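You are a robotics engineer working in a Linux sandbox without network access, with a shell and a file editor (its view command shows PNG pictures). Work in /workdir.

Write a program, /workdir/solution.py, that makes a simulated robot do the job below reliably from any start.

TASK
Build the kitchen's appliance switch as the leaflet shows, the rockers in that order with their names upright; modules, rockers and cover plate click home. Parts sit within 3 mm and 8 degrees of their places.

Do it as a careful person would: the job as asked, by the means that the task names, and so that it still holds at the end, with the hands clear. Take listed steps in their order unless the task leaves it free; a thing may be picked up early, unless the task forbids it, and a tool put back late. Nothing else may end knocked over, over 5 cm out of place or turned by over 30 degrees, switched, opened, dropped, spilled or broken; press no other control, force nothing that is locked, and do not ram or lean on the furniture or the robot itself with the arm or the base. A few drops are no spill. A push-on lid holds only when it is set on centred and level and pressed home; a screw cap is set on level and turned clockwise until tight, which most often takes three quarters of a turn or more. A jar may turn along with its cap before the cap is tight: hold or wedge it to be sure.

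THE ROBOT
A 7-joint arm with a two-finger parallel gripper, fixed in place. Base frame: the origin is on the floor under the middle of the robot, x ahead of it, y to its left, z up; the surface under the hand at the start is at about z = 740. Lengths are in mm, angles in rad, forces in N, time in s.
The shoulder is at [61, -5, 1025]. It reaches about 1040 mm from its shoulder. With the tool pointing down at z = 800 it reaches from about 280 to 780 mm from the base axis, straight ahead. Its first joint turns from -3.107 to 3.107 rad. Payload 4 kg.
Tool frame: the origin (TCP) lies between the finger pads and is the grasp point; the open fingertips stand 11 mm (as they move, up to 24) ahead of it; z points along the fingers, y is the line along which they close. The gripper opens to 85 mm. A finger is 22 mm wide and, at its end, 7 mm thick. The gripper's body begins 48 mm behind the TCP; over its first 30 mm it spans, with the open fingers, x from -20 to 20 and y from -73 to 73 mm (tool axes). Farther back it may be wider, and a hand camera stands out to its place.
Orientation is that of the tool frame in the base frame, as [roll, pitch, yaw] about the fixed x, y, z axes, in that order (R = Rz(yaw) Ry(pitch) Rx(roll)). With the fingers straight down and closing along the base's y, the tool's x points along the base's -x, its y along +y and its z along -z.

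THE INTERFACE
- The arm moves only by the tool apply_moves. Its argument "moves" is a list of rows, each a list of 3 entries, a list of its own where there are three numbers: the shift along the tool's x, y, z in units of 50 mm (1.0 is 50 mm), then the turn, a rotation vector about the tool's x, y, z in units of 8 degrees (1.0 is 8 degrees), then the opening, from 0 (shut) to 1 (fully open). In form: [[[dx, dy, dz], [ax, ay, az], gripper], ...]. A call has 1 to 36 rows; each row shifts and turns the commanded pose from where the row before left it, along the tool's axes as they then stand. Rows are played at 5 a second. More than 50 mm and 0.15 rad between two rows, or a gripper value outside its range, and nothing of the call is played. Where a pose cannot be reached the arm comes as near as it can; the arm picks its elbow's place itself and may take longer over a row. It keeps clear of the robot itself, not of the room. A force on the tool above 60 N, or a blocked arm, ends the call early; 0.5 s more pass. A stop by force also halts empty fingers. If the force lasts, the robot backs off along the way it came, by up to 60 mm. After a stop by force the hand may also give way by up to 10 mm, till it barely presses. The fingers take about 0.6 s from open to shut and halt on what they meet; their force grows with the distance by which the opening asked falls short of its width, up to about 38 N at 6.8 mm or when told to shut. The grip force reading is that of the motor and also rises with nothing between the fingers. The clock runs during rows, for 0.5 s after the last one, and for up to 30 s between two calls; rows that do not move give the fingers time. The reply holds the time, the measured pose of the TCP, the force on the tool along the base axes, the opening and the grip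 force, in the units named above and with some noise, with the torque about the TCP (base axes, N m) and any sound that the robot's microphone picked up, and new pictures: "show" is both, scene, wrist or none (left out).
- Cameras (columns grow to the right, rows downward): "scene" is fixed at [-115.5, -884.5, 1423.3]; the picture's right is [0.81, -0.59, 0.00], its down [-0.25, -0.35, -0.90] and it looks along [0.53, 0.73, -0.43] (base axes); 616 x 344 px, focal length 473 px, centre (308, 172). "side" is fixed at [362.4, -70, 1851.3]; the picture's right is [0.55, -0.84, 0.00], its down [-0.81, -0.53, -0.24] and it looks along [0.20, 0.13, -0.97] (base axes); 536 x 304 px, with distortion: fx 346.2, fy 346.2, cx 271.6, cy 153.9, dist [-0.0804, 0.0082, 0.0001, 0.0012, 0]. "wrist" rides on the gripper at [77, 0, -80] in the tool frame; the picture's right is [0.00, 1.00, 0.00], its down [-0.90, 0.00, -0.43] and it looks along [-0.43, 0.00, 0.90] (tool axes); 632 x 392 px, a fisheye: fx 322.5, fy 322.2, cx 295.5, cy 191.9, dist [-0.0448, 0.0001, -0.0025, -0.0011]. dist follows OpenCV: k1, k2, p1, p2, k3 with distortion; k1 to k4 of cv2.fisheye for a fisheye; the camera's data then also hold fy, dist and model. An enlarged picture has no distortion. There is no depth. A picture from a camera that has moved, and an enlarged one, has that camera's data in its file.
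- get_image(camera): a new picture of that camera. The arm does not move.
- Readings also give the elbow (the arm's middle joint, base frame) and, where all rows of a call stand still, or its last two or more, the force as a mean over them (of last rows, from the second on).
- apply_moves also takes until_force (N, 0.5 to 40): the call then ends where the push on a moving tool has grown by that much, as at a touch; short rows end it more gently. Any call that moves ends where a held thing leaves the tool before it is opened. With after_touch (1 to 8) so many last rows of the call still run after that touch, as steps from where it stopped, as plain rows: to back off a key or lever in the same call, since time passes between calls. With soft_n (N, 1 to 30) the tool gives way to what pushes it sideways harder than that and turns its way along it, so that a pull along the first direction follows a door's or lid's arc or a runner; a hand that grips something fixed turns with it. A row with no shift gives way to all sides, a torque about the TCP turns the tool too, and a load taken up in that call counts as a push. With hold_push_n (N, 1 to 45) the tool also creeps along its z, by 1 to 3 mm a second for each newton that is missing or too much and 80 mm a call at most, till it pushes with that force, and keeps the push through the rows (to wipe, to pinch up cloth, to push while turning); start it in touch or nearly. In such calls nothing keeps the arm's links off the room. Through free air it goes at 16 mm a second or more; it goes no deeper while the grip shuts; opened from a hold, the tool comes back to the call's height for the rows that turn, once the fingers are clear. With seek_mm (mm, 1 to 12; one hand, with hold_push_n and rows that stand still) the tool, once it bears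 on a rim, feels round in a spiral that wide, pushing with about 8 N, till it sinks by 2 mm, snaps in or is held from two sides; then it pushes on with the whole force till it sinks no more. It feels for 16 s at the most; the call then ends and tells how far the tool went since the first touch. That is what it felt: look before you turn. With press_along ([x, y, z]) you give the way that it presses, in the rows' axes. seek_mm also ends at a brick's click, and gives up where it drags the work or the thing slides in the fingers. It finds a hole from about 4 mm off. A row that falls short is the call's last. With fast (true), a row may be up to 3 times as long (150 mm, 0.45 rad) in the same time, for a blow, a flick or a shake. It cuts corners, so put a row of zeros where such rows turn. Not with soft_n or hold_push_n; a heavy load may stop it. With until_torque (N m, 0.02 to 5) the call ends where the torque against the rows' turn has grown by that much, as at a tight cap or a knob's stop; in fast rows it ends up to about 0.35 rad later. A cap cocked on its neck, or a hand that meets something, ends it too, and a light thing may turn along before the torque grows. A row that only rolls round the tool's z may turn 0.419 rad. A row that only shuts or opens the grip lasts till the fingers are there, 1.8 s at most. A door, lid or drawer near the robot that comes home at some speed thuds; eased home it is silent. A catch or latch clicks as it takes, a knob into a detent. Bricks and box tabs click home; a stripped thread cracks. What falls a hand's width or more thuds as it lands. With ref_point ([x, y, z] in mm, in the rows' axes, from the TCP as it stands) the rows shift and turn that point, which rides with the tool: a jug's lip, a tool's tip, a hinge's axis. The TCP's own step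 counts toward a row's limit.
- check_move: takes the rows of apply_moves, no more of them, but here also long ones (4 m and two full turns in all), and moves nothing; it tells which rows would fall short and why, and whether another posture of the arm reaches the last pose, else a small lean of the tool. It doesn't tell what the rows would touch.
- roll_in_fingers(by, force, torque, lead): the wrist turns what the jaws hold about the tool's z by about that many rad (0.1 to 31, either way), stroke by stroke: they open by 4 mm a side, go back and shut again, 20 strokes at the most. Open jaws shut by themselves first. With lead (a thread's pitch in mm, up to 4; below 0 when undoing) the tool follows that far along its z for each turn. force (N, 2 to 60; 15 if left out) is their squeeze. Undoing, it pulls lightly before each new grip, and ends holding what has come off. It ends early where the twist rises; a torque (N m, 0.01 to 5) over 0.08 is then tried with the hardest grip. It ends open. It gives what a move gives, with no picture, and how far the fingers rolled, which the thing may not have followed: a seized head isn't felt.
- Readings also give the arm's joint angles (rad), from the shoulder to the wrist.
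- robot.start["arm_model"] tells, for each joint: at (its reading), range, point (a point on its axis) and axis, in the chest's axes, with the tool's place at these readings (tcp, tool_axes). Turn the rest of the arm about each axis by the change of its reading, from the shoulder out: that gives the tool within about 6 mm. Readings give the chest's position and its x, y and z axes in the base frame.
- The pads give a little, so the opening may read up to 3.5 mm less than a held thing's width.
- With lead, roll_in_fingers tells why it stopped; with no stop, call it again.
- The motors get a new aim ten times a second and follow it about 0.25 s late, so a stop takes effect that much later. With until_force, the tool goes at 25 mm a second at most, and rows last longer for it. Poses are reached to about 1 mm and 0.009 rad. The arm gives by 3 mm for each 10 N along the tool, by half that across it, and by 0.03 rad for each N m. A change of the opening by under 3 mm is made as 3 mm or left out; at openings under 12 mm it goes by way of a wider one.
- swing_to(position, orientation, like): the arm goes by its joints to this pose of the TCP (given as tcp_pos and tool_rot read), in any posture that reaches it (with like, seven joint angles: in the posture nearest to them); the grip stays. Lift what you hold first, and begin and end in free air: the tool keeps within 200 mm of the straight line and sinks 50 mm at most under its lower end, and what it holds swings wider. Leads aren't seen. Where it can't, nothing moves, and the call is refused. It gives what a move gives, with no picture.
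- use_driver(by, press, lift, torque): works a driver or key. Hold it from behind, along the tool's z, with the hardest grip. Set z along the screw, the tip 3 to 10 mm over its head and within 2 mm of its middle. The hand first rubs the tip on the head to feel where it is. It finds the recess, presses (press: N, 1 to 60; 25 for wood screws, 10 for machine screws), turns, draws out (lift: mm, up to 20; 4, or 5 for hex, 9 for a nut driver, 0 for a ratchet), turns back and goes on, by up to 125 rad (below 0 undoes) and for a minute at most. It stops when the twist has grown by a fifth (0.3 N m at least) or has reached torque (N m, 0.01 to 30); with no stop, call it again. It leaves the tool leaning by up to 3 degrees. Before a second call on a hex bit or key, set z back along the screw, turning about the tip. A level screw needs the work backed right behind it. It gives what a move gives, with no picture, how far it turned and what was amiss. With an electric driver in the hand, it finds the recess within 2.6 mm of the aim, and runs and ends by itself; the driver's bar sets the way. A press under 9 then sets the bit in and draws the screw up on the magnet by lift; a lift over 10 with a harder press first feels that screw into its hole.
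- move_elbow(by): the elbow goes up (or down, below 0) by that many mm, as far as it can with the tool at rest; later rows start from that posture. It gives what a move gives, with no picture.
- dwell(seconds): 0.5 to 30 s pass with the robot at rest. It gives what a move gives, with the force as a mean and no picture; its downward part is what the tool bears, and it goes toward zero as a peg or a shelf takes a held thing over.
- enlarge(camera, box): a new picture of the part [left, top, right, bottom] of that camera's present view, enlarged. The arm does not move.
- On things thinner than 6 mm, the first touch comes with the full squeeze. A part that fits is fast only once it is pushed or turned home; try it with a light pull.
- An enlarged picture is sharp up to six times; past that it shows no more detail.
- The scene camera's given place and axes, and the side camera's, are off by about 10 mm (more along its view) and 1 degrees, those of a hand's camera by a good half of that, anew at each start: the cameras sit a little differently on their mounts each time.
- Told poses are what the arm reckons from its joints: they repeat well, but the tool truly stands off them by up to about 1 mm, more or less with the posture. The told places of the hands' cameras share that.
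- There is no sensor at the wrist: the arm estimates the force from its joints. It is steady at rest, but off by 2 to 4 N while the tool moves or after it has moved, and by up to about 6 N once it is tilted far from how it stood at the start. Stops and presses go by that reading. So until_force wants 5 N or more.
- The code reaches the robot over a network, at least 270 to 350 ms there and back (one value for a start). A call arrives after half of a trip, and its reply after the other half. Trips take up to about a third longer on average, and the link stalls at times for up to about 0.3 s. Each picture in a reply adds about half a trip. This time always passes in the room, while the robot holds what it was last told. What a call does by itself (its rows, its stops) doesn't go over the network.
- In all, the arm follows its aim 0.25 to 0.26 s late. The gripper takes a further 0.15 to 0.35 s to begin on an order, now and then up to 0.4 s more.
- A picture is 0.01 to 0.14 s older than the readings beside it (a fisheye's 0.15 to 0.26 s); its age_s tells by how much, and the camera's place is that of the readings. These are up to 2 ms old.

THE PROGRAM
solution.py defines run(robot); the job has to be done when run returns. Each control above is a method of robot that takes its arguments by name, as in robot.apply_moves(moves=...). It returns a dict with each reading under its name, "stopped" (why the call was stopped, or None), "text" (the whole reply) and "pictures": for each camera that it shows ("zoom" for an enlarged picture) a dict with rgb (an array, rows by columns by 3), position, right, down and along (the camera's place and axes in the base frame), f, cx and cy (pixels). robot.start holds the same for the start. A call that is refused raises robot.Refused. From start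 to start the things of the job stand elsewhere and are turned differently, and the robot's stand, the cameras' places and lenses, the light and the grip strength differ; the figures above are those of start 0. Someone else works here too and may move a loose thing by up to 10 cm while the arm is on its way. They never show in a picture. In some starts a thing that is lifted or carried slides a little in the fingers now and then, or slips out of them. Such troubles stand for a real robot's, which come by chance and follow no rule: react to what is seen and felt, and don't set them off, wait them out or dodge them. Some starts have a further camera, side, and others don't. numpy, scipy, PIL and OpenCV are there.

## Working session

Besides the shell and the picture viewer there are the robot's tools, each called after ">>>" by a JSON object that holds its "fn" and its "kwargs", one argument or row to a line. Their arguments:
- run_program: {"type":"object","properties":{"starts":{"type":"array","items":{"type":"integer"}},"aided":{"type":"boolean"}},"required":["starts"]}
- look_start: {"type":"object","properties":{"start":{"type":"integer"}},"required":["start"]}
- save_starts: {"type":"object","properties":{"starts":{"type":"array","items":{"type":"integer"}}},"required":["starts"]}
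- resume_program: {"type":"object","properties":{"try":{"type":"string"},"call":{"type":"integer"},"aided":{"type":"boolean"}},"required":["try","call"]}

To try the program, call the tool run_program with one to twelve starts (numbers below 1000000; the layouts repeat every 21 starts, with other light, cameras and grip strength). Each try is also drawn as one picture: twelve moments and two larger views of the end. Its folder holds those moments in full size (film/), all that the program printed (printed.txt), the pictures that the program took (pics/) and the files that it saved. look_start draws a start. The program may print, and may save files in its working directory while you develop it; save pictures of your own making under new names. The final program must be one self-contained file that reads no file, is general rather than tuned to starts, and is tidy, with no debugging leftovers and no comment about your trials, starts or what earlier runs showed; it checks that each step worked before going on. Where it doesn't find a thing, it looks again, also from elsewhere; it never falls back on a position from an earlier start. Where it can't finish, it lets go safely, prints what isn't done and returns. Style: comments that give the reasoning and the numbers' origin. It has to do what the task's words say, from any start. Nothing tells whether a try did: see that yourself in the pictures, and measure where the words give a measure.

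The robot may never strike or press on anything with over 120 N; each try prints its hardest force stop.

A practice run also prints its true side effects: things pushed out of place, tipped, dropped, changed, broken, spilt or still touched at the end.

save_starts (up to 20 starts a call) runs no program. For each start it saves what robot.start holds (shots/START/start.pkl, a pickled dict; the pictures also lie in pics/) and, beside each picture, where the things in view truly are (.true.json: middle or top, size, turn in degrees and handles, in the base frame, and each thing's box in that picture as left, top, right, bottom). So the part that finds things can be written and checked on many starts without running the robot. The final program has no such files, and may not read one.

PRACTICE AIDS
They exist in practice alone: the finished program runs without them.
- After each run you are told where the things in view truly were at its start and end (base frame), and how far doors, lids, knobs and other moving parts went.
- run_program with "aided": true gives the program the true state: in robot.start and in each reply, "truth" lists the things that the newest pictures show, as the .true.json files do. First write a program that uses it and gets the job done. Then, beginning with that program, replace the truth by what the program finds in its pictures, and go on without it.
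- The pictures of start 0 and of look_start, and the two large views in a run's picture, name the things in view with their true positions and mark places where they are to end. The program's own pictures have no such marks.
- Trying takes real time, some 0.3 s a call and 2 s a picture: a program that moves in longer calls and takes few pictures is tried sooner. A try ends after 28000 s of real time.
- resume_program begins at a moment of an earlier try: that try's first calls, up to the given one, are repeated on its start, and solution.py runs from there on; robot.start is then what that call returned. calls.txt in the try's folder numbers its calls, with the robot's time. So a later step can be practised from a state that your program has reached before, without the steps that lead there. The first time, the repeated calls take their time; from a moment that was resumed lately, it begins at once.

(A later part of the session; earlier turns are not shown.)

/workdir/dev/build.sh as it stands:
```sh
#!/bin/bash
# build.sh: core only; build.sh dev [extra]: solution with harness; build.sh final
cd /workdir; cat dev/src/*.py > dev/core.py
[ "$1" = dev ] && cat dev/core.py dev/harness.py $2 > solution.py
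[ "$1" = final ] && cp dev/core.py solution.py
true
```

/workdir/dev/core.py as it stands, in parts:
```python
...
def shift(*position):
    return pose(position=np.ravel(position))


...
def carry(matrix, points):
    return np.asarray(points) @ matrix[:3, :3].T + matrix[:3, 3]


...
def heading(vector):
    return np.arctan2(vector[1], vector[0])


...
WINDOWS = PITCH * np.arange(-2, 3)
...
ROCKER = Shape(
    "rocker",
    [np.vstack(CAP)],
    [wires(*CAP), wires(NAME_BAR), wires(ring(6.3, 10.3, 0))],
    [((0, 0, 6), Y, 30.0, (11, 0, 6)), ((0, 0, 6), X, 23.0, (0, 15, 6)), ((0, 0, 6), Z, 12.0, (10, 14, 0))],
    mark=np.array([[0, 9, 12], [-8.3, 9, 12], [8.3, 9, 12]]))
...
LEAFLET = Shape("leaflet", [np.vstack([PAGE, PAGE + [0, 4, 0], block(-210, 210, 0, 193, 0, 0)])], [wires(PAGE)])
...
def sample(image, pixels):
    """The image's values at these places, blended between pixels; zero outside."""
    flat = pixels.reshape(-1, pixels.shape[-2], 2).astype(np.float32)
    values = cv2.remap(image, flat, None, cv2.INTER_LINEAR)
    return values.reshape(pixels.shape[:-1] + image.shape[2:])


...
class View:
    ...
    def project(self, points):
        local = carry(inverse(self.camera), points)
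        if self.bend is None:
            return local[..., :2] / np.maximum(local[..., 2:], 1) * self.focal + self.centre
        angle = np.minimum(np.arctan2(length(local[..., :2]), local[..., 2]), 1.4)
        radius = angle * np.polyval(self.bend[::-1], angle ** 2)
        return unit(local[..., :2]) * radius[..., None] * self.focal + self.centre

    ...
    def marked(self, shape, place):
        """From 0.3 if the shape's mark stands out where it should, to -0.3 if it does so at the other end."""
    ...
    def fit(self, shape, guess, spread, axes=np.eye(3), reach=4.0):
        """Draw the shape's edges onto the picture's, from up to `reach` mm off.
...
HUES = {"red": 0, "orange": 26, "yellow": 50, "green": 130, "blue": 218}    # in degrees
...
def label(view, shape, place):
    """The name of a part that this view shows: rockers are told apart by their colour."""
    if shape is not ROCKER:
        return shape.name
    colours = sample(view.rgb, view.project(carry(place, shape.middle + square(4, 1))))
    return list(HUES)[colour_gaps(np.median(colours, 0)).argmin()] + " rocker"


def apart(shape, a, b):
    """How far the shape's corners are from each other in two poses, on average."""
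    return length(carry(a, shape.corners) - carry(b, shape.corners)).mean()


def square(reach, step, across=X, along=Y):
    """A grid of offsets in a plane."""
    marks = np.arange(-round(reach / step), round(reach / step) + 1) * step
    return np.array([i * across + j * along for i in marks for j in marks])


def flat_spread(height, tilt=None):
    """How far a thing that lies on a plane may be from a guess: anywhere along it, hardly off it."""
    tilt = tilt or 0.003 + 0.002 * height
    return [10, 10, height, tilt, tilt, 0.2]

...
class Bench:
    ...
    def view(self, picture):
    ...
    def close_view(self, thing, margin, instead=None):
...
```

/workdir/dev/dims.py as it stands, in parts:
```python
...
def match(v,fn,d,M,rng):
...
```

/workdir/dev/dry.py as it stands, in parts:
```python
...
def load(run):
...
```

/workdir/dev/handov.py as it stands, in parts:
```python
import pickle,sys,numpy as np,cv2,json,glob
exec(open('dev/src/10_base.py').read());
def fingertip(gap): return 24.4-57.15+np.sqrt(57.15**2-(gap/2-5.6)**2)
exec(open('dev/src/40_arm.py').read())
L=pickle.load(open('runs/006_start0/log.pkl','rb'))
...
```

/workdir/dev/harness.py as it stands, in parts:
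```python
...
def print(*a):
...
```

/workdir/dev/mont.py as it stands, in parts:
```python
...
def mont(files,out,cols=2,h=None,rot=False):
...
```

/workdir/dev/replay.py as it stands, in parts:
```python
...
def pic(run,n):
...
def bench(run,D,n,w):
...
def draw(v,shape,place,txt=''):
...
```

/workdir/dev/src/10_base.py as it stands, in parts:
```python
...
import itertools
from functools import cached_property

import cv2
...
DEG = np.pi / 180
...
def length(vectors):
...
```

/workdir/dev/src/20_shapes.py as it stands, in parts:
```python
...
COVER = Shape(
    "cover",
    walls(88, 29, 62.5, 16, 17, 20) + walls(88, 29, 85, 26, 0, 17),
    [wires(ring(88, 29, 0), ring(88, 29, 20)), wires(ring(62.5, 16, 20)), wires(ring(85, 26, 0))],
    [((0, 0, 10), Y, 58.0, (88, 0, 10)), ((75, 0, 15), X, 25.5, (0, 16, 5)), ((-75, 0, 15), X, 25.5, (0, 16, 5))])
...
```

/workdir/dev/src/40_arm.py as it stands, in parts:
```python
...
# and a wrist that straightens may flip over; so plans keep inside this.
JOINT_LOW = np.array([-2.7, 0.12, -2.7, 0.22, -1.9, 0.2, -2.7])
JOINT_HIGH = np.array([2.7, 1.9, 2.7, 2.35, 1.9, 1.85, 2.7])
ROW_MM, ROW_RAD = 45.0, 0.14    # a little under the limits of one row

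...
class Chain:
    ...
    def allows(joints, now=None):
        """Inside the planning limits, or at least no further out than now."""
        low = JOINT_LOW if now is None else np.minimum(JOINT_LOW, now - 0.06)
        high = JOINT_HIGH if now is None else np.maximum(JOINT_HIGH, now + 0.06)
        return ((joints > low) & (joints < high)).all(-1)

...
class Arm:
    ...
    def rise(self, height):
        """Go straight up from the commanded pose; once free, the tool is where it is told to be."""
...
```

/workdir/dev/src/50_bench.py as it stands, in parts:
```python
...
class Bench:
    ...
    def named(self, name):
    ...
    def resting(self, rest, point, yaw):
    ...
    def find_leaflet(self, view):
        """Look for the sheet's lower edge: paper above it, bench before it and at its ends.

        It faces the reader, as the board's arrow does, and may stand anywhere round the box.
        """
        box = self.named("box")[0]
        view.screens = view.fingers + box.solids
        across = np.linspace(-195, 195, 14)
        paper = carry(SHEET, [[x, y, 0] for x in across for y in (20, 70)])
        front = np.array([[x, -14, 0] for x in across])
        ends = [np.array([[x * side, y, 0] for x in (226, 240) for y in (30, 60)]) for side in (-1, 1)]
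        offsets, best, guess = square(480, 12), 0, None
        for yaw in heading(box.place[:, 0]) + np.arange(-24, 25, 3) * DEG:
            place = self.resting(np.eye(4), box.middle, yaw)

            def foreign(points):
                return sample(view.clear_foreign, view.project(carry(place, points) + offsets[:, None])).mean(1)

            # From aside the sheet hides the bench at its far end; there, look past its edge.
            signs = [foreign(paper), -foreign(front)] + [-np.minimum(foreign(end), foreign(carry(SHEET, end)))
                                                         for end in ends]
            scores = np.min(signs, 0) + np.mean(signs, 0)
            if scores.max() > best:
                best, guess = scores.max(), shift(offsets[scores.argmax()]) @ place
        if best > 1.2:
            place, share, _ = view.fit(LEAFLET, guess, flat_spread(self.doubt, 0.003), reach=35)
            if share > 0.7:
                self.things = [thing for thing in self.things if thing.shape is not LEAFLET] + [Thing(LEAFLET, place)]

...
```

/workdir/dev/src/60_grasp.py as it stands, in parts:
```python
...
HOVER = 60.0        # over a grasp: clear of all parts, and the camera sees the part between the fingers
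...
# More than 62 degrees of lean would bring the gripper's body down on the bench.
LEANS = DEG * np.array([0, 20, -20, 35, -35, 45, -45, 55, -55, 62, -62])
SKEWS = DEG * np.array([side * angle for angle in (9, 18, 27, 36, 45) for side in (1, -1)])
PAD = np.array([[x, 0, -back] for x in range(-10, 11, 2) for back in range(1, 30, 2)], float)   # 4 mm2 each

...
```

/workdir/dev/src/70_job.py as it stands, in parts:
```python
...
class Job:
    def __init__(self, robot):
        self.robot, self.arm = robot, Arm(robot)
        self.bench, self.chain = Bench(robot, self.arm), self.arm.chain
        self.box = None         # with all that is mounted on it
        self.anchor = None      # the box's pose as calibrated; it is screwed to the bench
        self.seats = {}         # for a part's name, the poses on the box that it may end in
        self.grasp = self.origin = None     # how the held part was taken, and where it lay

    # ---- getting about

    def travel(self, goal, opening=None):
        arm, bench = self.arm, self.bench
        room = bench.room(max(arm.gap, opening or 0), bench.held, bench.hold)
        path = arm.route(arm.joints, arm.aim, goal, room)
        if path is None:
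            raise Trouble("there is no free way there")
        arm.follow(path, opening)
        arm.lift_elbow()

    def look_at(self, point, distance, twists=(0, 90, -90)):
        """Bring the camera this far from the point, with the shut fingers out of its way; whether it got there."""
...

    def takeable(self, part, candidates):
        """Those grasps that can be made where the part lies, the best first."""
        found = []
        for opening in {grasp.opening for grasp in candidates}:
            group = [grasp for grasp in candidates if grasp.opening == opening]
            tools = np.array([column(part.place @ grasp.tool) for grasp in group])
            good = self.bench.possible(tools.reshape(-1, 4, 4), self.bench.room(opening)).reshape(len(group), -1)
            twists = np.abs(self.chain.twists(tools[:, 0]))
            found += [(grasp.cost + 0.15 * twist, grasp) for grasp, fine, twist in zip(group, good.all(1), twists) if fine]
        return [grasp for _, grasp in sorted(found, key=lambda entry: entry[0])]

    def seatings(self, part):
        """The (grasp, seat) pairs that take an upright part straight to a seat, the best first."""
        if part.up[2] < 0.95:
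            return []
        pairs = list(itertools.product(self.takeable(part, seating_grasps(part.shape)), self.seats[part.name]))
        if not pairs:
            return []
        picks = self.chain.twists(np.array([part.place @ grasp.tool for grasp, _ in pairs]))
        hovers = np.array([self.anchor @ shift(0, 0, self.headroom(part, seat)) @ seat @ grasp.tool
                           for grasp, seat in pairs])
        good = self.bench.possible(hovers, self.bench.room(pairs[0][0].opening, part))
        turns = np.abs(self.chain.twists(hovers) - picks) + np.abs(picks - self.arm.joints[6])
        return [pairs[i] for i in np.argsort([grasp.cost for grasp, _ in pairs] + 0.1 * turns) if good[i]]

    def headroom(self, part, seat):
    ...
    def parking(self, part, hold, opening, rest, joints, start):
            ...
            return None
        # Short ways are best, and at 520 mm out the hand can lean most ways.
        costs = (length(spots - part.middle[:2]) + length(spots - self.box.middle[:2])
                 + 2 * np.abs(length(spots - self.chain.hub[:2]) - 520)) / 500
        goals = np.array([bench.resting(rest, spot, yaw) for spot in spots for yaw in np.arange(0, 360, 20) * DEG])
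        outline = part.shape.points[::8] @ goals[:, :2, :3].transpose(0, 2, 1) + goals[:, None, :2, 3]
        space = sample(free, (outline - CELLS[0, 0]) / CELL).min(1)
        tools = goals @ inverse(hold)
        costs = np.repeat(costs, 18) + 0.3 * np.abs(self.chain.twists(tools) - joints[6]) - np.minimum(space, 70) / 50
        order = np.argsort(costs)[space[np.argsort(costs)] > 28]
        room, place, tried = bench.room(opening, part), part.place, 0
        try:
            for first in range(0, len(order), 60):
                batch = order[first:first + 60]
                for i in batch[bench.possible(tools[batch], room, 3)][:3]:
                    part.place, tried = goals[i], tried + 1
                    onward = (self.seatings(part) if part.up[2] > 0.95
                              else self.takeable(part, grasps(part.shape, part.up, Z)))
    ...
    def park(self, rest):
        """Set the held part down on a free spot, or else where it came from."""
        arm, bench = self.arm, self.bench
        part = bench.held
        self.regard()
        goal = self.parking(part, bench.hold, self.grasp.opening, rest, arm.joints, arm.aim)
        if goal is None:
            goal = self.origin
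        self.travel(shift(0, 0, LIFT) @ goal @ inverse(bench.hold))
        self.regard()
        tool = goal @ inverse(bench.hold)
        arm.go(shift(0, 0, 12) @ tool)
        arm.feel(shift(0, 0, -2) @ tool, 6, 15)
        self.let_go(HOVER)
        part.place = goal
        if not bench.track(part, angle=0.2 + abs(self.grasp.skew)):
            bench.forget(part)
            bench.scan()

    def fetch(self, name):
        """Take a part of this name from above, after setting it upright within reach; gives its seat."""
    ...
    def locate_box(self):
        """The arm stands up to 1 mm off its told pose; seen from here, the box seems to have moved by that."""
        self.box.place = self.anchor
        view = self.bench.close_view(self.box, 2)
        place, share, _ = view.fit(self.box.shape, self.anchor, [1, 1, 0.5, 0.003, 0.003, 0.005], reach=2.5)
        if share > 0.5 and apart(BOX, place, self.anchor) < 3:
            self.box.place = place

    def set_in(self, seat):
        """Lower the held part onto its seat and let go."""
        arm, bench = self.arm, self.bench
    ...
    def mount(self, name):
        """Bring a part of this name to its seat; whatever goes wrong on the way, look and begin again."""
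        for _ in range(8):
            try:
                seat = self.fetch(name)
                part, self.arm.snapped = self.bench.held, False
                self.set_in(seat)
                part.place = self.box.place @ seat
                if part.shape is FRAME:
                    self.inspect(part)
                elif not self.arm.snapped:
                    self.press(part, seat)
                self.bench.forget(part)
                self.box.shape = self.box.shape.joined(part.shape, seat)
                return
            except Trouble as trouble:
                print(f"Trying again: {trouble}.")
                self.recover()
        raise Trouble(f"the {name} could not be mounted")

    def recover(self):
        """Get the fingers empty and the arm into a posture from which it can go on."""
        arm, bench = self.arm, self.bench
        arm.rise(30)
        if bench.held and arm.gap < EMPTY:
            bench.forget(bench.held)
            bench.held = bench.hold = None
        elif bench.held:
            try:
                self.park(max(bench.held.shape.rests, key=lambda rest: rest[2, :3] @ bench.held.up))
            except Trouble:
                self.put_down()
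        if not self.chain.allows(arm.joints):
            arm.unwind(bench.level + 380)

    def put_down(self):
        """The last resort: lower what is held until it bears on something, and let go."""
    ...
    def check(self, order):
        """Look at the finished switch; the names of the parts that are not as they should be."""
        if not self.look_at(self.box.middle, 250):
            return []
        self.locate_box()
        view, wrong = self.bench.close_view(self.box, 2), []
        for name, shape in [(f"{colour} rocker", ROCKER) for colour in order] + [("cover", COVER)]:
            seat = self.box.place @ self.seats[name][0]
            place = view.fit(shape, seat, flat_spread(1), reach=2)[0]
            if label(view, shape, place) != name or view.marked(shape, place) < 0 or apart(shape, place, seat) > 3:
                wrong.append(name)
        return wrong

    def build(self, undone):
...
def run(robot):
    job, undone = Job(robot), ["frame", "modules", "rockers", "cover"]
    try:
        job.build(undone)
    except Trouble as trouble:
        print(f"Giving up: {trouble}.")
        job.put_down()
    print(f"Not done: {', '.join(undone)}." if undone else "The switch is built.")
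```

```bash
cd /workdir && python3 - <<'E'
import pickle,sys;sys.path.insert(0,'dev')
from replay import *
run='runs/011_start3';D=pickle.load(open(run+'/log.pkl','rb'))
print(D['start']['arm_model']['range'])
e=[e for e in D['log'] if e[0]=='locate'][-1];n=e[1]+1
b=bench(run,D,n,D['world']);box=b.things[0]
v=b.close_view(box,2);ims=[]
for x,c in zip(WINDOWS,HUES):
    seat=box.place@shift(x,0,16.5)
    place,sh,cnt=v.fit(ROCKER,seat,flat_spread(1),reach=2)
    print(c,label(v,ROCKER,place),round(v.marked(ROCKER,place),2),round(apart(ROCKER,place,seat),2),round(sh,2),cnt, np.median(sample(v.rgb, v.project(carry(place, ROCKER.middle + square(4, 1)))),0))
cv2.imwrite('dev/a.png',draw(v,ROCKER,place))
E
```

```text
[[-3.05433, 3.05433], [-2.19911, 2.19911], [-3.05433, 3.05433], [0.03491, 2.53073], [-3.05433, 3.05433], [-2.04204, 2.04204], [-3.05433, 3.05433]]
red red rocker 0.25 1.87 0.64 154 [129.75     46.09375  40.8125 ]
orange orange rocker 0.26 0.6 0.64 154 [148.84961  78.20508  32.60547]
yellow blue rocker 0.28 3.02 0.54 132 [37.53125  56.945312 96.46094 ]
green green rocker 0.26 1.33 0.6 153 [48.45703 85.8125  49.     ]
blue yellow rocker 0.28 0.65 0.68 155 [170.97168  143.93945   47.426758]
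```

View /workdir/dev/a.png

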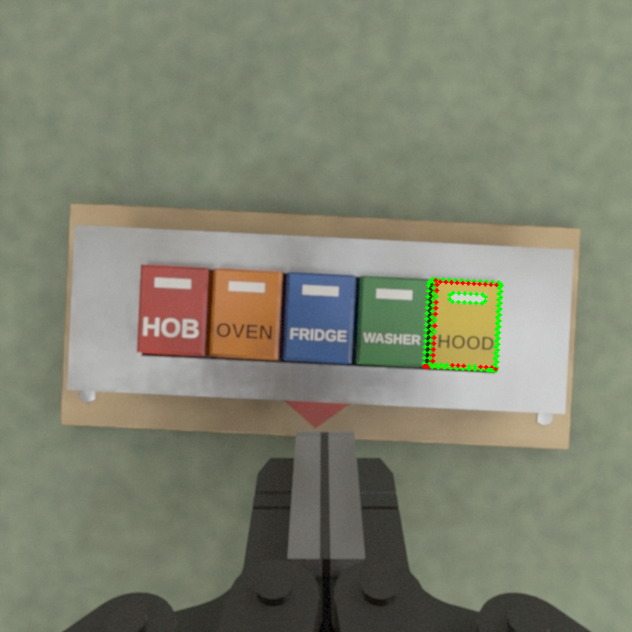

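```bash
cd /workdir && for r in 011_start1 011_start2 011_start3 011_start4; do grep "leaflet\|calibrate" runs/$r/dev.txt | cut -c1-150; done; ls runs/011_start3 | head; python3 - <<'E'
import json
for n in (1,2,3,4):
    import glob
    for f in glob.glob(f'/workdir/shots/{n}/**/*side.true.json',recursive=True)[:1] or glob.glob(f'/workdir/shots/{n}/**/*.true.json',recursive=True)[:1]:
        d=json.load(open(f)); 
        print(n,[t for t in (d if isinstance(d,list) else d.get('things',d)) if 'leaf' in str(t)])
E
```

```text
[ 17   31.7] leaflet [] 0.55 0.7
[ 19   37.5] leaflet [[395.4, 254.0, 741.6, 0.0, 0.1, 91.7]] 0.8 0.76
[ 26   51.5] calibrate [-1.6, -10.6, 0.9, -5.5, 5.4, -5.8] level 739.87 [599.6, 270.9, 791.9, 0.0, 0.0, 89.9] [[0.1, 0.0, 0.2, -3.3, -0.7, -0.6], [-0.
[ 29   58.8] calibrate [-1.6, -10.5, 0.8, -5.5, 5.4, -5.8] level 740.05 [599.6, 270.9, 792.0, 0.0, 0.0, 89.9] [[0.1, 0.0, 0.2, -3.3, -0.7, -0.6], [-0.
[ 31   63.3] leaflet [[405.0, 253.5, 740.9, -0.1, -0.2, 90.6]] 0.96 0.83
[  4    5.6] leaflet [] 0.0 0.74
[  6   13.2] leaflet [[391.4, -353.0, 741.2, 0.1, -0.1, 48.3]] 0.96 0.75
[ 12   27.0] calibrate [5.7, 2.3, 4.0, -1.7, 7.0, -10.6] level 740.85 [545.3, -445.0, 792.9, 0.0, 0.0, 45.4] [[0.1, 0.0, -0.3, 0.7, -0.9, -1.2], [-0.0
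[ 15   34.6] calibrate [5.7, 2.1, 4.6, -1.7, 7.0, -10.6] level 740.14 [545.3, -445.1, 792.1, 0.0, 0.0, 45.4] [[0.0, 0.1, -0.2, 0.7, -0.9, -1.2], [-0.0
[ 17   38.3] leaflet [[384.1, -354.3, 740.1, -0.0, 0.1, 49.7]] 0.76 0.78
[ 20   44.0] leaflet [[384.1, -354.3, 740.1, -0.0, 0.1, 49.7]] 0.0 0.75
[ 11   24.0] leaflet [] 0.34 0.73
[ 13   29.5] leaflet [[831.4, 84.3, 738.4, -0.1, -0.0, -88.4]] 0.97 0.78
[ 20   44.4] calibrate [-0.0, 2.5, -2.6, -0.8, -3.2, 3.2] level 740.82 [649.7, 29.4, 792.8, 0.0, 0.0, -90.3] [[0.0, -0.0, 0.2, -2.1, -1.0, -0.7], [-0.
[ 23   51.9] calibrate [-0.0, 2.0, -1.4, -0.9, -3.2, 3.1] level 739.54 [649.8, 29.4, 791.5, 0.0, 0.0, -90.3] [[0.1, -0.1, 0.2, -2.1, -1.1, -0.7], [-0.
[ 25   55.5] leaflet [[831.4, 84.3, 738.4, -0.1, -0.0, -88.4]] 0.61 0.69
[  9   22.4] leaflet [] None 0.72
[ 11   27.7] leaflet [[841.4, 109.8, 746.1, -0.1, 0.1, -91.9]] 0.83 0.77
[ 17   40.6] calibrate [-0.8, 0.6, 5.3, 1.2, 8.5, 1.2] level 741.62 [650.3, 80.4, 793.6, 0.0, 0.0, -90.0] [[0.0, 0.1, -0.0, -0.8, 0.3, -1.3], [-0.1, -
[ 20   48.1] calibrate [-0.8, 0.2, 6.4, 1.1, 8.5, 1.2] level 740.35 [650.4, 80.4, 792.4, 0.0, 0.0, -90.0] [[0.2, -0.0, -0.0, -0.8, 0.2, -1.3], [-0.2, 
[ 22   51.8] leaflet [[841.4, 109.8, 746.1, -0.1, 0.1, -91.9]] 0.66 0.7
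calls.txt
dev.txt
film
film.png
log.pkl
pics
printed.txt
solution.py
1 [{'name': 'appliance switch leaflet', 'centre': [308.0, 251.0, 873.0], 'size': [420.0, 193.0, 265.0], 'yaw': 91.0, 'tilt': 0, 'foot_top_z': [740.0, 1005.0], 'box': [247, -4, 413, 135]}]
2 [{'name': 'appliance switch leaflet', 'centre': [309.0, -294.0, 873.0], 'size': [420.0, 193.0, 265.0], 'yaw': 48.0, 'tilt': 0, 'foot_top_z': [740.0, 1005.0], 'box': [213, 54, 333, 148]}]
3 []
4 []
```

```bash
cd /workdir && cat > /tmp/t.py <<'E'
import pickle,sys;sys.path.insert(0,'dev')
from replay import *
ims=[]
for run,calls in (('011_start1',(17,19,31)),('011_start2',(6,17,20)),('011_start3',(11,13,25)),('011_start4',(9,11,22))):
    run='runs/'+run;D=pickle.load(open(run+'/log.pkl','rb'));W=D['world']
    L=[t[2] for t in W['things'] if t[0]=='leaflet'][0]
    for n in calls:
        e=[e for e in D['log'] if e[0]=='scan' and e[1]==n][0]
        b=bench(run,D,n,dict(e[2],mount=W['mount'],level=W['level']))
        v=b.view(pic(run,n));place,sh,cnt=v.fit(LEAFLET,shift(0,0,W['level']-L[2,3])@L,flat_spread(1,0.003),reach=15)
        print(run,n,place[:3,3].round(1),round(np.degrees(heading(place[:,0])),1),round(sh,2),cnt)
        ims.append(draw(v,LEAFLET,place,f'{n}'))
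mont(ims,'dev/a.png',3,330)
E
python3 /tmp/t.py
```

```text
runs/011_start1 17 [405.  253.5 740. ] 90.6 0.0 0
runs/011_start1 19 [404.9 254.2 741.5] 90.6 0.95 84
runs/011_start1 31 [405.  253.6 740.8] 90.6 0.97 72
runs/011_start2 6 [ 382.9 -358.1  740.3] 48.8 0.95 83
runs/011_start2 17 [ 382.9 -358.2  739.2] 48.8 0.99 73
runs/011_start2 20 [ 382.2 -357.6  741.5] 48.8 0.99 48
runs/011_start3 11 [830.6  86.9 740.1] -87.3 0.58 44
runs/011_start3 13 [829.1  85.7 739.9] -88.6 0.97 91
runs/011_start3 25 [828.6  85.2 738.8] -88.5 0.99 75
runs/011_start4 9 [841.4 115.1 740.3] -91.9 0.99 36
runs/011_start4 11 [842.2 106.1 741.1] -91.9 0.95 88
runs/011_start4 22 [841.8 106.3 739.4] -92.0 0.99 74
```

View /workdir/dev/a.png

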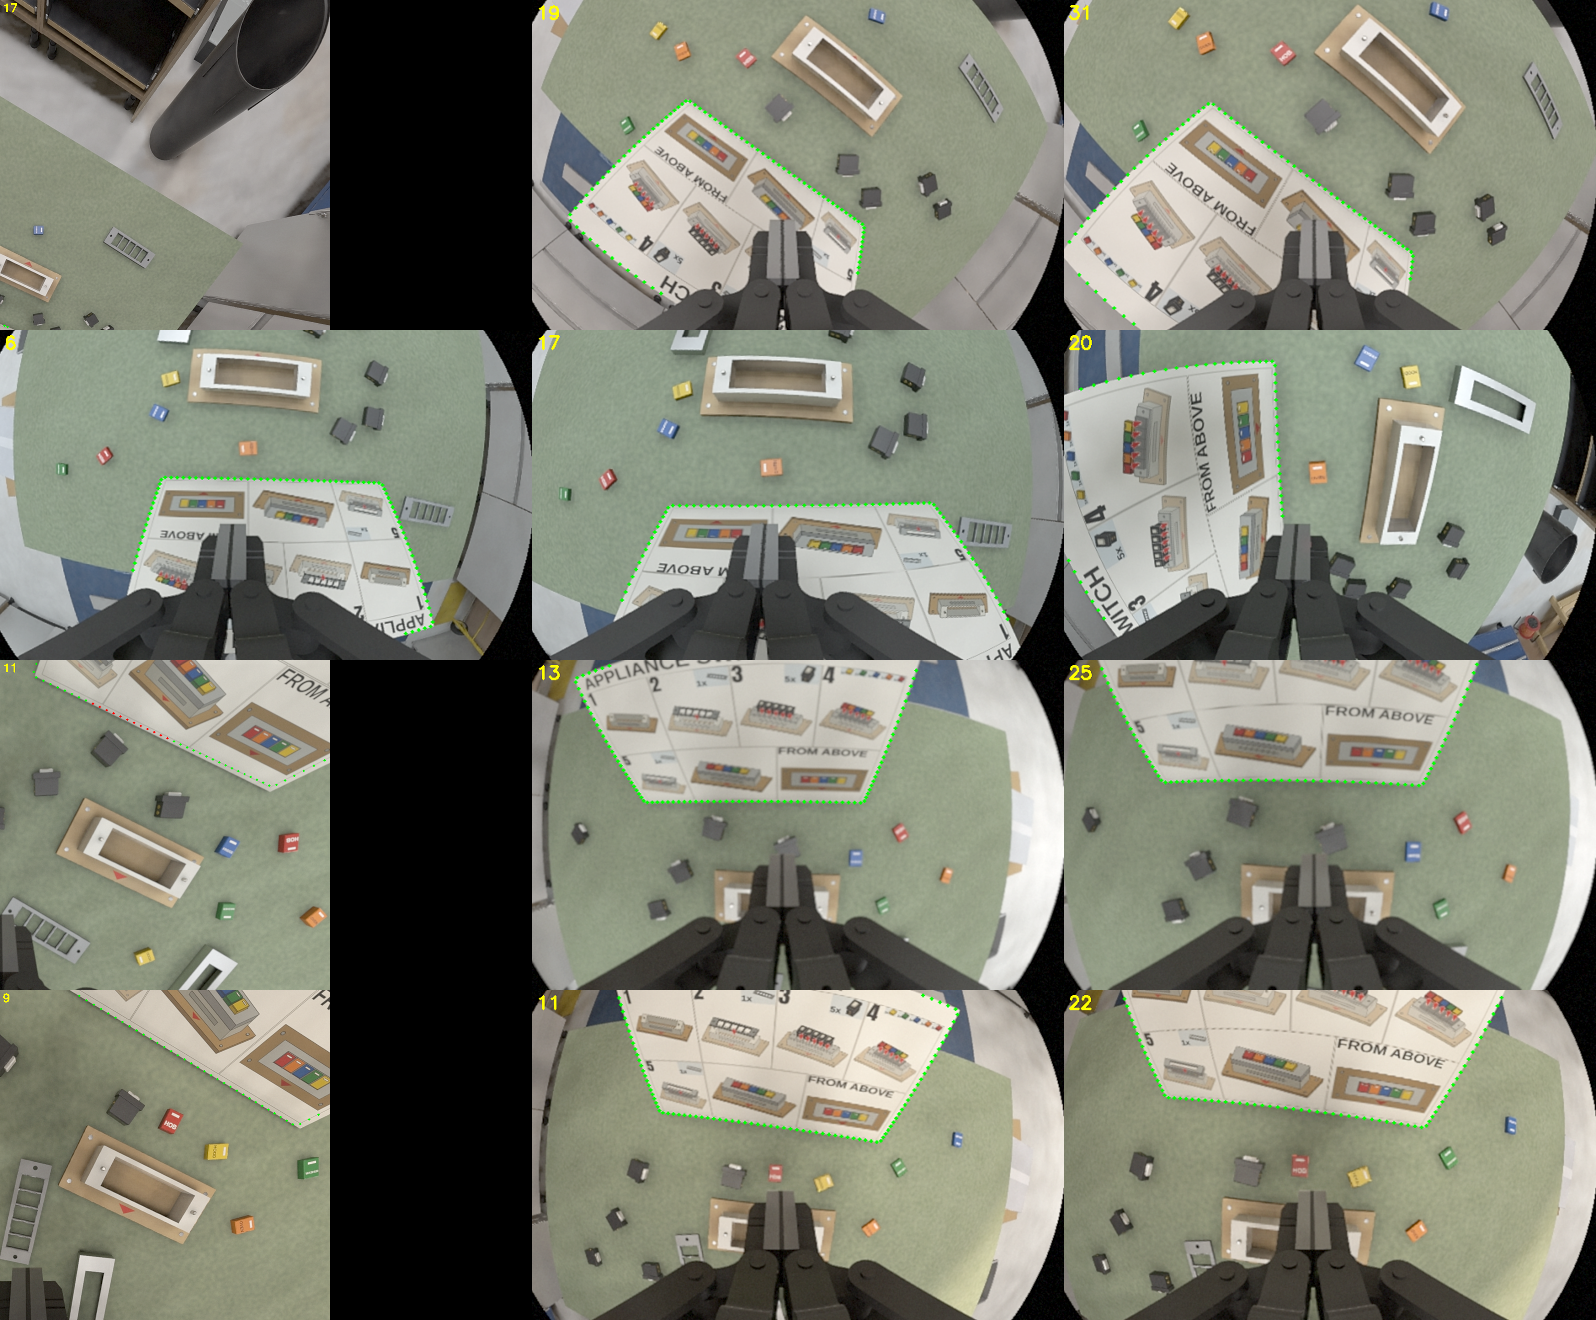

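```bash
cd /workdir && python3 - <<'E'
import re
def sub(f,a,b,n=1):
    s=open(f).read();assert s.count(a)>=1,(f,a);open(f,'w').write(s.replace(a,b) if n==0 else s.replace(a,b,n))
A,B,G,J='dev/src/40_arm.py','dev/src/50_bench.py','dev/src/60_grasp.py','dev/src/70_job.py'
sub(A,'''JOINT_LOW = np.array([-2.7, 0.12, -2.7, 0.22, -1.9, 0.2, -2.7])
JOINT_HIGH = np.array([2.7, 1.9, 2.7, 2.35, 1.9, 1.85, 2.7])
''','''JOINT_LOW = np.array([-2.7, 0.15, -2.7, 0.22, -1.85, 0.24, -2.65])
JOINT_HIGH = np.array([2.7, 1.9, 2.7, 2.33, 1.85, 1.82, 2.65])
SLACK = 0.06        # on a path, which does not end in quite the posture that was planned for its goal
''')
sub(A,'''        """Inside the planning limits, or at least no further out than now."""
        low = JOINT_LOW if now is None else np.minimum(JOINT_LOW, now - 0.06)
        high = JOINT_HIGH if now is None else np.maximum(JOINT_HIGH, now + 0.06)
''','''        """Inside the planning limits; on a path from the posture `now`, hardly further out than they or it."""
        low = JOINT_LOW if now is None else np.minimum(JOINT_LOW, now) - SLACK
        high = JOINT_HIGH if now is None else np.maximum(JOINT_HIGH, now) + SLACK
''')
sub(B,'''        if best > 1.2:
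            place, share, _ = view.fit(LEAFLET, guess, flat_spread(self.doubt, 0.003), reach=35)
            if share > 0.7:
                self.things''','''        guesses = [self.resting(np.eye(4), old.place[:, 3], heading(old.place[:, 0])) for old in self.named("leaflet")]
        guesses += [guess] if best > 1.2 else []
        # The printed borders run 5 mm inside the sheet's edges, so begin from either side of them.
        fits = [view.fit(LEAFLET, guess @ shift(offset), flat_spread(self.doubt, 0.003), reach=14)
                for guess in guesses for offset in square(12, 12)]
        if fits:
            place, share, count = max(fits, key=lambda fit: (fit[1] - 0.5) * fit[2])
            if share > 0.75 and count > 55:
                self.things''')
sub(J,'''        if not self.chain.allows(arm.joints):''','''        if not self.chain.allows(arm.joints, np.clip(arm.joints, JOINT_LOW, JOINT_HIGH)):''')
E
dev/build.sh; cat > dev/t_leaf.py <<'E'
import pickle,sys,re;sys.path.insert(0,'dev')
from replay import *
for run in sys.argv[1:]:
    run='runs/'+run;D=pickle.load(open(run+'/log.pkl','rb'));W=D['world'];out=[];old=[]
    calls=[int(re.match(r'\[ *(\d+)',l)[1]) for l in open(run+'/dev.txt') if '] leaflet' in l]
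    for n in calls:
        es=[e for e in D['log'] if e[0]=='scan' and e[1]<=n];e=es[-1]
        b=bench(run,D,e[1],e[3]);b.things=[t for t in b.things if t.shape is not LEAFLET]+old
        b.find_leaflet(b.view(pic(run,e[1])));new=b.named('leaflet')
        out.append(f'{n}:'+(('same' if new==old else f'{new[0].place[:3,3].round(1)} {np.degrees(heading(new[0].place[:,0])):.1f}') if new else '-'));old=new
    print(run[5:],*out)
E
python3 dev/t_leaf.py 011_start{1,2,3,4} 010_start0 009_start{5,6,7,8,9,10,11}
```

```text
011_start1 17:- 19:[399.1 249.  746.3] 90.4 31:[405.  253.5 740.9] 90.6
011_start2 4:- 6:[ 391.3 -353.1  741.7] 48.3 17:[ 382.9 -358.2  739.2] 48.8 20:same
011_start3 11:- 13:[831.4  84.3 738.4] -88.4 25:[828.6  85.1 738.7] -88.5
011_start4 9:- 11:[841.5 109.4 747.8] -91.9 22:[841.8 106.3 739.4] -92.0
010_start0 10:- 12:[843.5  90.5 734.6] -88.6 14:[845.5  89.7 737.1] -88.6 16:[843.   91.1 729.3] -88.4 28:[845.7  89.6 738.5] -88.9
009_start5 5:- 16:[792.8 -34.9 739.1] -89.9
009_start6 4:- 6:[816.9  65.4 736.7] -89.0 8:[822.8  62.2 741.3] -89.1 10:[818.2  75.7 740.5] -88.9 12:[818.7  66.6 735.5] -89.2 14:[816.3  67.4 726.8] -88.9 16:[822.   64.9 741.3] -89.1 18:same 20:[819.3  67.3 734. ] -89.1 31:[822.5  69.  737.6] -89.2
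009_start7 7:- 18:[765.9 114.9 739.7] -90.3
009_start8 15:- 17:[ 421.3 -131.4  746.4] 89.8 28:[ 413.8 -130.1  739.3] 90.0 31:same
009_start9 6:- 17:[784.9 115.1 739. ] -92.5
009_start10 4:- 6:[838.7   4.3 740.6] -87.5 8:[838.7   3.7 744. ] -87.3 10:[840.3   3.6 744.3] -87.5 22:[838.8  -4.6 739.1] -87.3
009_start11 5:- 7:[798.2  68.  744. ] -89.1 9:[798.7  68.2 743.1] -89.3 11:[796.1  68.4 736.6] -89.1 13:[796.9  68.5 743.8] -89.2 15:[799.5  68.5 745. ] -89.2 26:[801.6  72.3 739. ] -89.4
```

```bash
cd /workdir && cat > dev/sub.py <<'E'
A,B,G,J,V,S='dev/src/40_arm.py','dev/src/50_bench.py','dev/src/60_grasp.py','dev/src/70_job.py','dev/src/30_view.py','dev/src/20_shapes.py'
def sub(f,a,b):
    s=open(f).read();assert s.count(a)==1,(f,s.count(a),a);open(f,'w').write(s.replace(a,b))
E
python3 - <<'E'
import sys;sys.path.insert(0,'dev')
from sub import *
sub(G,'''LEANS = DEG * np.array([0, 20, -20, 35, -35, 45, -45, 55, -55, 62, -62])
SKEWS = DEG * np.array([side * angle for angle in (9, 18, 27, 36, 45) for side in (1, -1)])
''','''LEANS = DEG * np.r_[0, np.outer([20, 35, 45, 50, 55, 58, 62], [1, -1]).ravel()]
SKEWS = DEG * np.outer([9, 18, 27, 36, 41, 45], [1, -1]).ravel()
''')
sub(J,'''        self.grasp = self.origin = None     # how the held part was taken, and where it lay
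''','''        self.grasp = self.origin = None     # how the held part was taken, and where it lay
        self.tried = []         # grasps (tool poses) and parking places that were used for the present step
''')
sub(J,'''            found += [(grasp.cost + 0.15 * twist, grasp) for grasp, fine, twist in zip(group, good.all(1), twists) if fine]
''','''            costs = np.array([grasp.cost for grasp in group]) + 0.15 * twists + self.repeats(tools[:, 0], 8)
            found += [(cost, grasp) for grasp, fine, cost in zip(group, good.all(1), costs) if fine]
''')
sub(J,'''    def takeable(self, part, candidates):''','''    def repeats(self, poses, within):
        """How often each of these poses has been tried: what did not help once, seldom does a second time."""
        return sum((length(poses[:, :3, 3] - old[:3, 3]) < within) & (length(poses[:, :3, :3] - old[:3, :3]).max(1) < 0.1)
                   for old in self.tried)

    def takeable(self, part, candidates):''')
sub(J,'''        turns = np.abs(self.chain.twists(hovers) - picks) + np.abs(picks - self.arm.joints[6])
        return [pairs[i] for i in np.argsort([grasp.cost for grasp, _ in pairs] + 0.1 * turns) if good[i]]
''','''        turns = np.abs(self.chain.twists(hovers) - twists) + np.abs(twists - self.arm.joints[6])
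        costs = np.array([grasp.cost for grasp, _ in pairs]) + 0.1 * turns + self.repeats(picks, 8)
        return [pairs[i] for i in np.argsort(costs) if good[i]]
''')
sub(J,'''        picks = self.chain.twists(np.array([part.place @ grasp.tool for grasp, _ in pairs]))
''','''        picks = np.array([part.place @ grasp.tool for grasp, _ in pairs])
        twists = self.chain.twists(picks)
''')
sub(J,'''        costs = np.repeat(costs, 18) + 0.3 * np.abs(self.chain.twists(tools) - joints[6]) - np.minimum(space, 70) / 50
''','''        costs = (np.repeat(costs, 18) + 0.3 * np.abs(self.chain.twists(tools) - joints[6])
                 - np.minimum(space, 70) / 50 + self.repeats(goals, 90))
''')
sub(J,'''        arm, bench = self.arm, self.bench
        self.travel(shift(0, 0, HOVER) @ part.place @ grasp.tool, grasp.opening)
''','''        arm, bench = self.arm, self.bench
        self.tried.append(part.place @ grasp.tool)
        self.travel(shift(0, 0, HOVER) @ part.place @ grasp.tool, grasp.opening)
''')
sub(J,'''            goal = self.origin
''','''            goal = self.origin
        self.tried.append(goal)
''')
sub(J,'''        for _ in range(8):
            try:
                seat = self.fetch(name)''','''        self.tried = []
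        for _ in range(8):
            try:
                seat = self.fetch(name)''')
sub(J,'''        if not self.look_at(self.box.middle, 250):
            return []
        self.locate_box()
        view, wrong = self.bench.close_view(self.box, 2), []
        for name, shape in [(f"{colour} rocker", ROCKER) for colour in order] + [("cover", COVER)]:
            seat = self.box.place @ self.seats[name][0]
            place = view.fit(shape, seat, flat_spread(1), reach=2)[0]
            if label(view, shape, place) != name or view.marked(shape, place) < 0 or apart(shape, place, seat) > 3:
                wrong.append(name)
        return wrong
''','''        if not any(self.look_at(self.box.middle, distance) for distance in (250, 350, 490)):
            return ["the last check"]
        view, wrong = self.locate_box(), []
        for name in [f"{colour} rocker" for colour in order]:
            seat = self.box.place @ self.seats[name][0]
            if label(view, ROCKER, seat) != name or view.marked(ROCKER, seat) < 0:
                wrong.append(name)
        place, share, _ = view.fit(COVER, self.box.place, flat_spread(1), reach=2)
        return wrong + ["cover"] * bool(share < 0.4 or apart(COVER, place, self.box.place) > 3)
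''')
sub(J,'''        """The arm stands up to 1 mm off its told pose; seen from here, the box seems to have moved by that."""
''','''        """The arm stands up to 1 mm off its told pose; from here the box seems moved by that. Gives the view."""
''')
sub(J,'''            self.box.place = place

    def set_in''','''            self.box.place = place
        return view

    def set_in''')
sub(J,'''        job.put_down()
    print(''','''        with suppress(Trouble):
            job.put_down()
            job.arm.rise(HOVER)
    print(''')
sub('dev/src/10_base.py','''from functools import cached_property
''','''from contextlib import suppress
from functools import cached_property
''')
E
dev/build.sh; export OMP_NUM_THREADS=1; (python3 dev/dry.py 007_start0 007_start1 009_start{2,3,4,5} > /tmp/d1 2>&1 &  python3 dev/dry.py 009_start{6,7,8,9,10,11} > /tmp/d2 2>&1; wait); cut -c1-330 /tmp/d1 /tmp/d2
```

```text
0 ok sim 552 cpu 12 elbow 14 mod@723:20 mod@519:45 mod@671:45 mod@519:35 mod@903:45s36y mod@519:45 mod@868:35z mod@519:35 yel@742:20
1 ok sim 622 cpu 15 elbow 18 fra@756:20x mod@553:45 mod@546:45 mod@422:45 mod@540:45 mod@494:45 yel@730:20 blu@738:20 cov@826:20x
2 ok sim 526 cpu 11 elbow 10 mod@782:20z mod@599:35 mod@648:35 mod@735:20z mod@635:45 mod@843:35 mod@556:45 mod@626:45 cov@826:20
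3 ok sim 566 cpu 14 elbow 15 mod@467:35 mod@735:20 mod@475:35 mod@502:45 mod@519:45 mod@846:35z mod@487:35 red@749:20
4 ok sim 552 cpu 13 elbow 14 mod@502:35 mod@538:35 mod@759:45 mod@519:45 mod@663:45 gre@747:20 blu@856:35x
5 ok sim 481 cpu 10 elbow 11 mod@399:45 mod@519:45 mod@582:45 mod@733:20 mod@519:45 mod@841:45
6 ok sim 582 cpu 20 elbow 18 mod@723:20 mod@519:35 mod@702:45 mod@519:35 mod@685:50 mod@975:55s27z mod@519:35 gre@725:20 blu@908:58s45y
7 ok sim 550 cpu 14 elbow 12 mod@670:45 mod@484:35 mod@736:20 mod@539:35 mod@879:35z mod@484:45 mod@528:45 ora@727:20
8 ok sim 539 cpu 13 elbow 12 mod@713:20 mod@484:45 mod@560:45 mod@553:45 mod@698:45 mod@556:35 cov@722:20
9 ok sim 539 cpu 12 elbow 14 mod@669:45 mod@465:35 mod@346:45 mod@746:20 mod@528:45 mod@882:35z mod@484:35 blu@664:0x
10 ok sim 500 cpu 10 elbow 11 mod@717:45 mod@576:45 mod@539:45 mod@680:45 mod@819:35 cov@820:35
11 ok sim 554 cpu 12 elbow 16 mod@519:35 mod@427:35 mod@581:45 mod@784:20z mod@594:35 mod@889:35z mod@497:35 blu@773:20
```

```bash
cd /workdir && dev/build.sh dev
```

```text
(no output)
```

>>> {"fn": "run_program", "kwargs": {
  "starts": [4,26,6,28]
}}

```text
start 4: the program ran to its end; ended at 959 s after 534 calls; force stops 0; side effects: none; picture: runs/012_start4/film.png
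truly, at the start (base frame, mm): grid frame middle [536.0, 223.0, 744.0], turned 12.0 degrees; switch module middle [746.0, 156.0, 752.0], turned 172.0 degrees; switch module middle [518.0, 320.0, 752.0], turned 11.0 degrees; switch module middle [506.0, 488.0, 752.0], turned 103.0 degrees; switch module middle [731.0, 351.0, 752.0], turned 74.0 degrees; switch module middle [619.0, 406.0, 752.0], turned 130.0 degrees; red hob rocker middle [759.0, 82.0, 746.0], turned -88.0 degrees; orange oven rocker middle [670.0, -110.0, 746.0], turned -139.0 degrees; blue fridge rocker middle [863.0, -296.0, 746.0], turned 86.0 degrees; green washer rocker middle [791.0, -152.0, 746.0], turned -52.0 degrees; yellow hood rocker middle [751.0, -5.0, 746.0], turned -153.0 degrees; steel cover plate middle [440.0, 58.0, 750.0], turned 18.0 degrees
truly, at the end (base frame, mm): grid frame middle [650.0, 80.0, 796.0], turned -90.0 degrees; switch module middle [650.0, 130.0, 794.0], turned 90.0 degrees; switch module middle [650.0, 55.0, 794.0], turned -90.0 degrees; switch module middle [650.0, 30.0, 794.0], turned -90.0 degrees; switch module middle [650.0, 105.0, 794.0], turned 90.0 degrees; switch module middle [650.0, 80.0, 794.0], turned 90.0 degrees; red hob rocker middle [650.0, 130.0, 815.0], turned -89.0 degrees; orange oven rocker middle [650.0, 105.0, 815.0], turned -90.0 degrees; blue fridge rocker middle [650.0, 80.0, 815.0], turned -90.0 degrees; green washer rocker middle [650.0, 55.0, 815.0], turned -90.0 degrees; yellow hood rocker middle [650.0, 30.0, 815.0], turned -90.0 degrees; steel cover plate middle [650.0, 80.0, 802.0], turned 90.0 degrees; appliance switch leaflet middle [938.0, 103.0, 873.0], turned -92.0 degrees
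[72 156s] Trying again: the fingers did not close on the module.
[77 159s] Trying again: the module is no longer where it was.
[245 456s] Trying again: the arm did not get there (stopped in row 5: the held thing left the tool; the commanded pose is now the measured one).
[425 774s] Trying again: the blue rocker does not go in.
[534 958s] The switch is built.
calls 534 t 958.1 cpu 100

start 26: the program ran to its end; ended at 735 s after 406 calls; force stops 0; side effects: none; picture: runs/012_start26/film.png
truly, at the start (base frame, mm): grid frame middle [501.0, 234.0, 744.0], turned -137.0 degrees; switch module middle [516.0, 359.0, 752.0], turned 90.0 degrees; switch module middle [451.0, 78.0, 752.0], turned -121.0 degrees; switch module middle [822.0, 353.0, 752.0], turned -26.0 degrees; switch module middle [735.0, 127.0, 752.0], turned 45.0 degrees; switch module middle [684.0, 384.0, 752.0], turned -88.0 degrees; red hob rocker middle [679.0, -83.0, 746.0], turned -149.0 degrees; orange oven rocker middle [688.0, -160.0, 746.0], turned -87.0 degrees; blue fridge rocker middle [712.0, -286.0, 746.0], turned 152.0 degrees; green washer rocker middle [705.0, 44.0, 746.0], turned 148.0 degrees; yellow hood rocker middle [592.0, -158.0, 746.0], turned -180.0 degrees; steel cover plate middle [413.0, -106.0, 750.0], turned 99.0 degrees
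truly, at the end (base frame, mm): grid frame middle [600.0, 30.0, 796.0], turned -90.0 degrees; switch module middle [600.0, 30.0, 794.0], turned 90.0 degrees; switch module middle [600.0, 80.0, 794.0], turned -90.0 degrees; switch module middle [600.0, -20.0, 794.0], turned -90.0 degrees; switch module middle [600.0, 55.0, 794.0], turned 90.0 degrees; switch module middle [600.0, 5.0, 794.0], turned -90.0 degrees; red hob rocker middle [600.0, 80.0, 815.0], turned -90.0 degrees; orange oven rocker middle [600.0, 55.0, 815.0], turned -90.0 degrees; blue fridge rocker middle [600.0, 30.0, 815.0], turned -90.0 degrees; green washer rocker middle [600.0, 5.0, 815.0], turned -90.0 degrees; yellow hood rocker middle [600.0, -20.0, 815.0], turned -90.0 degrees; steel cover plate middle [600.0, 30.0, 802.0], turned 90.0 degrees; appliance switch leaflet middle [889.0, -34.0, 873.0], turned -90.0 degrees
[406 735s] The switch is built.
calls 406 t 734.6 cpu 78

start 6: the program ran to its end; ended at 549 s after 280 calls; force stops 0; side effects: none; picture: runs/012_start6/film.png
truly, at the start (base frame, mm): grid frame middle [485.0, 187.0, 744.0], turned 177.0 degrees; switch module middle [627.0, 425.0, 752.0], turned 172.0 degrees; switch module middle [943.0, 410.0, 752.0], turned 90.0 degrees; switch module middle [746.0, 226.0, 752.0], turned 163.0 degrees; switch module middle [562.0, 463.0, 752.0], turned 3.0 degrees; switch module middle [659.0, 362.0, 752.0], turned 85.0 degrees; red hob rocker middle [767.0, 97.0, 746.0], turned -92.0 degrees; orange oven rocker middle [490.0, 104.0, 746.0], turned 161.0 degrees; blue fridge rocker middle [945.0, -190.0, 746.0], turned 164.0 degrees; green washer rocker middle [767.0, -165.0, 746.0], turned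 -164.0 degrees; yellow hood rocker middle [733.0, -39.0, 746.0], turned -30.0 degrees; steel cover plate middle [603.0, -257.0, 750.0], turned -94.0 degrees
truly, at the end (base frame, mm): grid frame middle [651.0, 80.0, 796.0], turned 90.0 degrees; switch module middle [651.0, 80.0, 794.0], turned 90.0 degrees; switch module middle [943.0, 410.0, 752.0], turned 90.0 degrees; switch module middle [651.0, 130.0, 794.0], turned 90.0 degrees; switch module middle [651.0, 55.0, 794.0], turned -90.0 degrees; switch module middle [651.0, 105.0, 794.0], turned 90.0 degrees; red hob rocker middle [767.0, 97.0, 746.0], turned -92.0 degrees; orange oven rocker middle [490.0, 104.0, 746.0], turned 161.0 degrees; blue fridge rocker middle [945.0, -190.0, 746.0], turned 164.0 degrees; green washer rocker middle [767.0, -165.0, 746.0], turned -164.0 degrees; yellow hood rocker middle [733.0, -39.0, 746.0], turned -30.0 degrees; steel cover plate middle [603.0, -257.0, 750.0], turned -94.0 degrees
[213 412s] Trying again: the module must be taken another way.
[250 478s] Trying again: no module can be reached.
[254 486s] Trying again: no module can be reached.
[258 495s] Trying again: no module can be reached.
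[262 504s] Trying again: no module can be reached.
[266 513s] Trying again: no module can be reached.
[270 522s] Trying again: no module can be reached.
[274 530s] Trying again: no module can be reached.
[278 540s] Trying again: no module can be reached.
[279 547s] Giving up: the module could not be mounted.
[280 548s] Not done: modules, rockers, cover.
calls 280 t 548.4 cpu 113

start 28: the program ran to its end; ended at 877 s after 487 calls; force stops 0; side effects: none; picture: runs/012_start28/film.png
truly, at the start (base frame, mm): grid frame middle [609.0, 347.0, 744.0], turned 162.0 degrees; switch module middle [422.0, 497.0, 752.0], turned -180.0 degrees; switch module middle [699.0, 201.0, 752.0], turned 104.0 degrees; switch module middle [802.0, 468.0, 752.0], turned 121.0 degrees; switch module middle [602.0, 498.0, 752.0], turned -170.0 degrees; switch module middle [689.0, 108.0, 752.0], turned -140.0 degrees; red hob rocker middle [618.0, -105.0, 746.0], turned 73.0 degrees; orange oven rocker middle [695.0, -350.0, 746.0], turned 7.0 degrees; blue fridge rocker middle [639.0, -54.0, 746.0], turned -75.0 degrees; green washer rocker middle [613.0, -294.0, 746.0], turned 20.0 degrees; yellow hood rocker middle [503.0, -255.0, 746.0], turned 31.0 degrees; steel cover plate middle [424.0, -77.0, 750.0], turned -117.0 degrees
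truly, at the end (base frame, mm): grid frame middle [600.0, 80.0, 796.0], turned 90.0 degrees; switch module middle [600.0, 30.0, 794.0], turned 90.0 degrees; switch module middle [600.0, 130.0, 794.0], turned 90.0 degrees; switch module middle [600.0, 55.0, 794.0], turned 90.0 degrees; switch module middle [600.0, 80.0, 794.0], turned 90.0 degrees; switch module middle [600.0, 105.0, 794.0], turned -90.0 degrees; red hob rocker middle [600.0, 130.0, 815.0], turned -90.0 degrees; orange oven rocker middle [600.0, 105.0, 815.0], turned -90.0 degrees; blue fridge rocker middle [600.0, 80.0, 815.0], turned -90.0 degrees; green washer rocker middle [600.0, 55.0, 815.0], turned -90.0 degrees; yellow hood rocker middle [600.0, 30.0, 815.0], turned -90.0 degrees; steel cover plate middle [600.0, 80.0, 802.0], turned -90.0 degrees; appliance switch leaflet middle [862.0, 115.0, 873.0], turned -90.0 degrees
[145 281s] Trying again: the module cannot be made out in the fingers.
[487 876s] The switch is built.
calls 487 t 875.9 cpu 88
```

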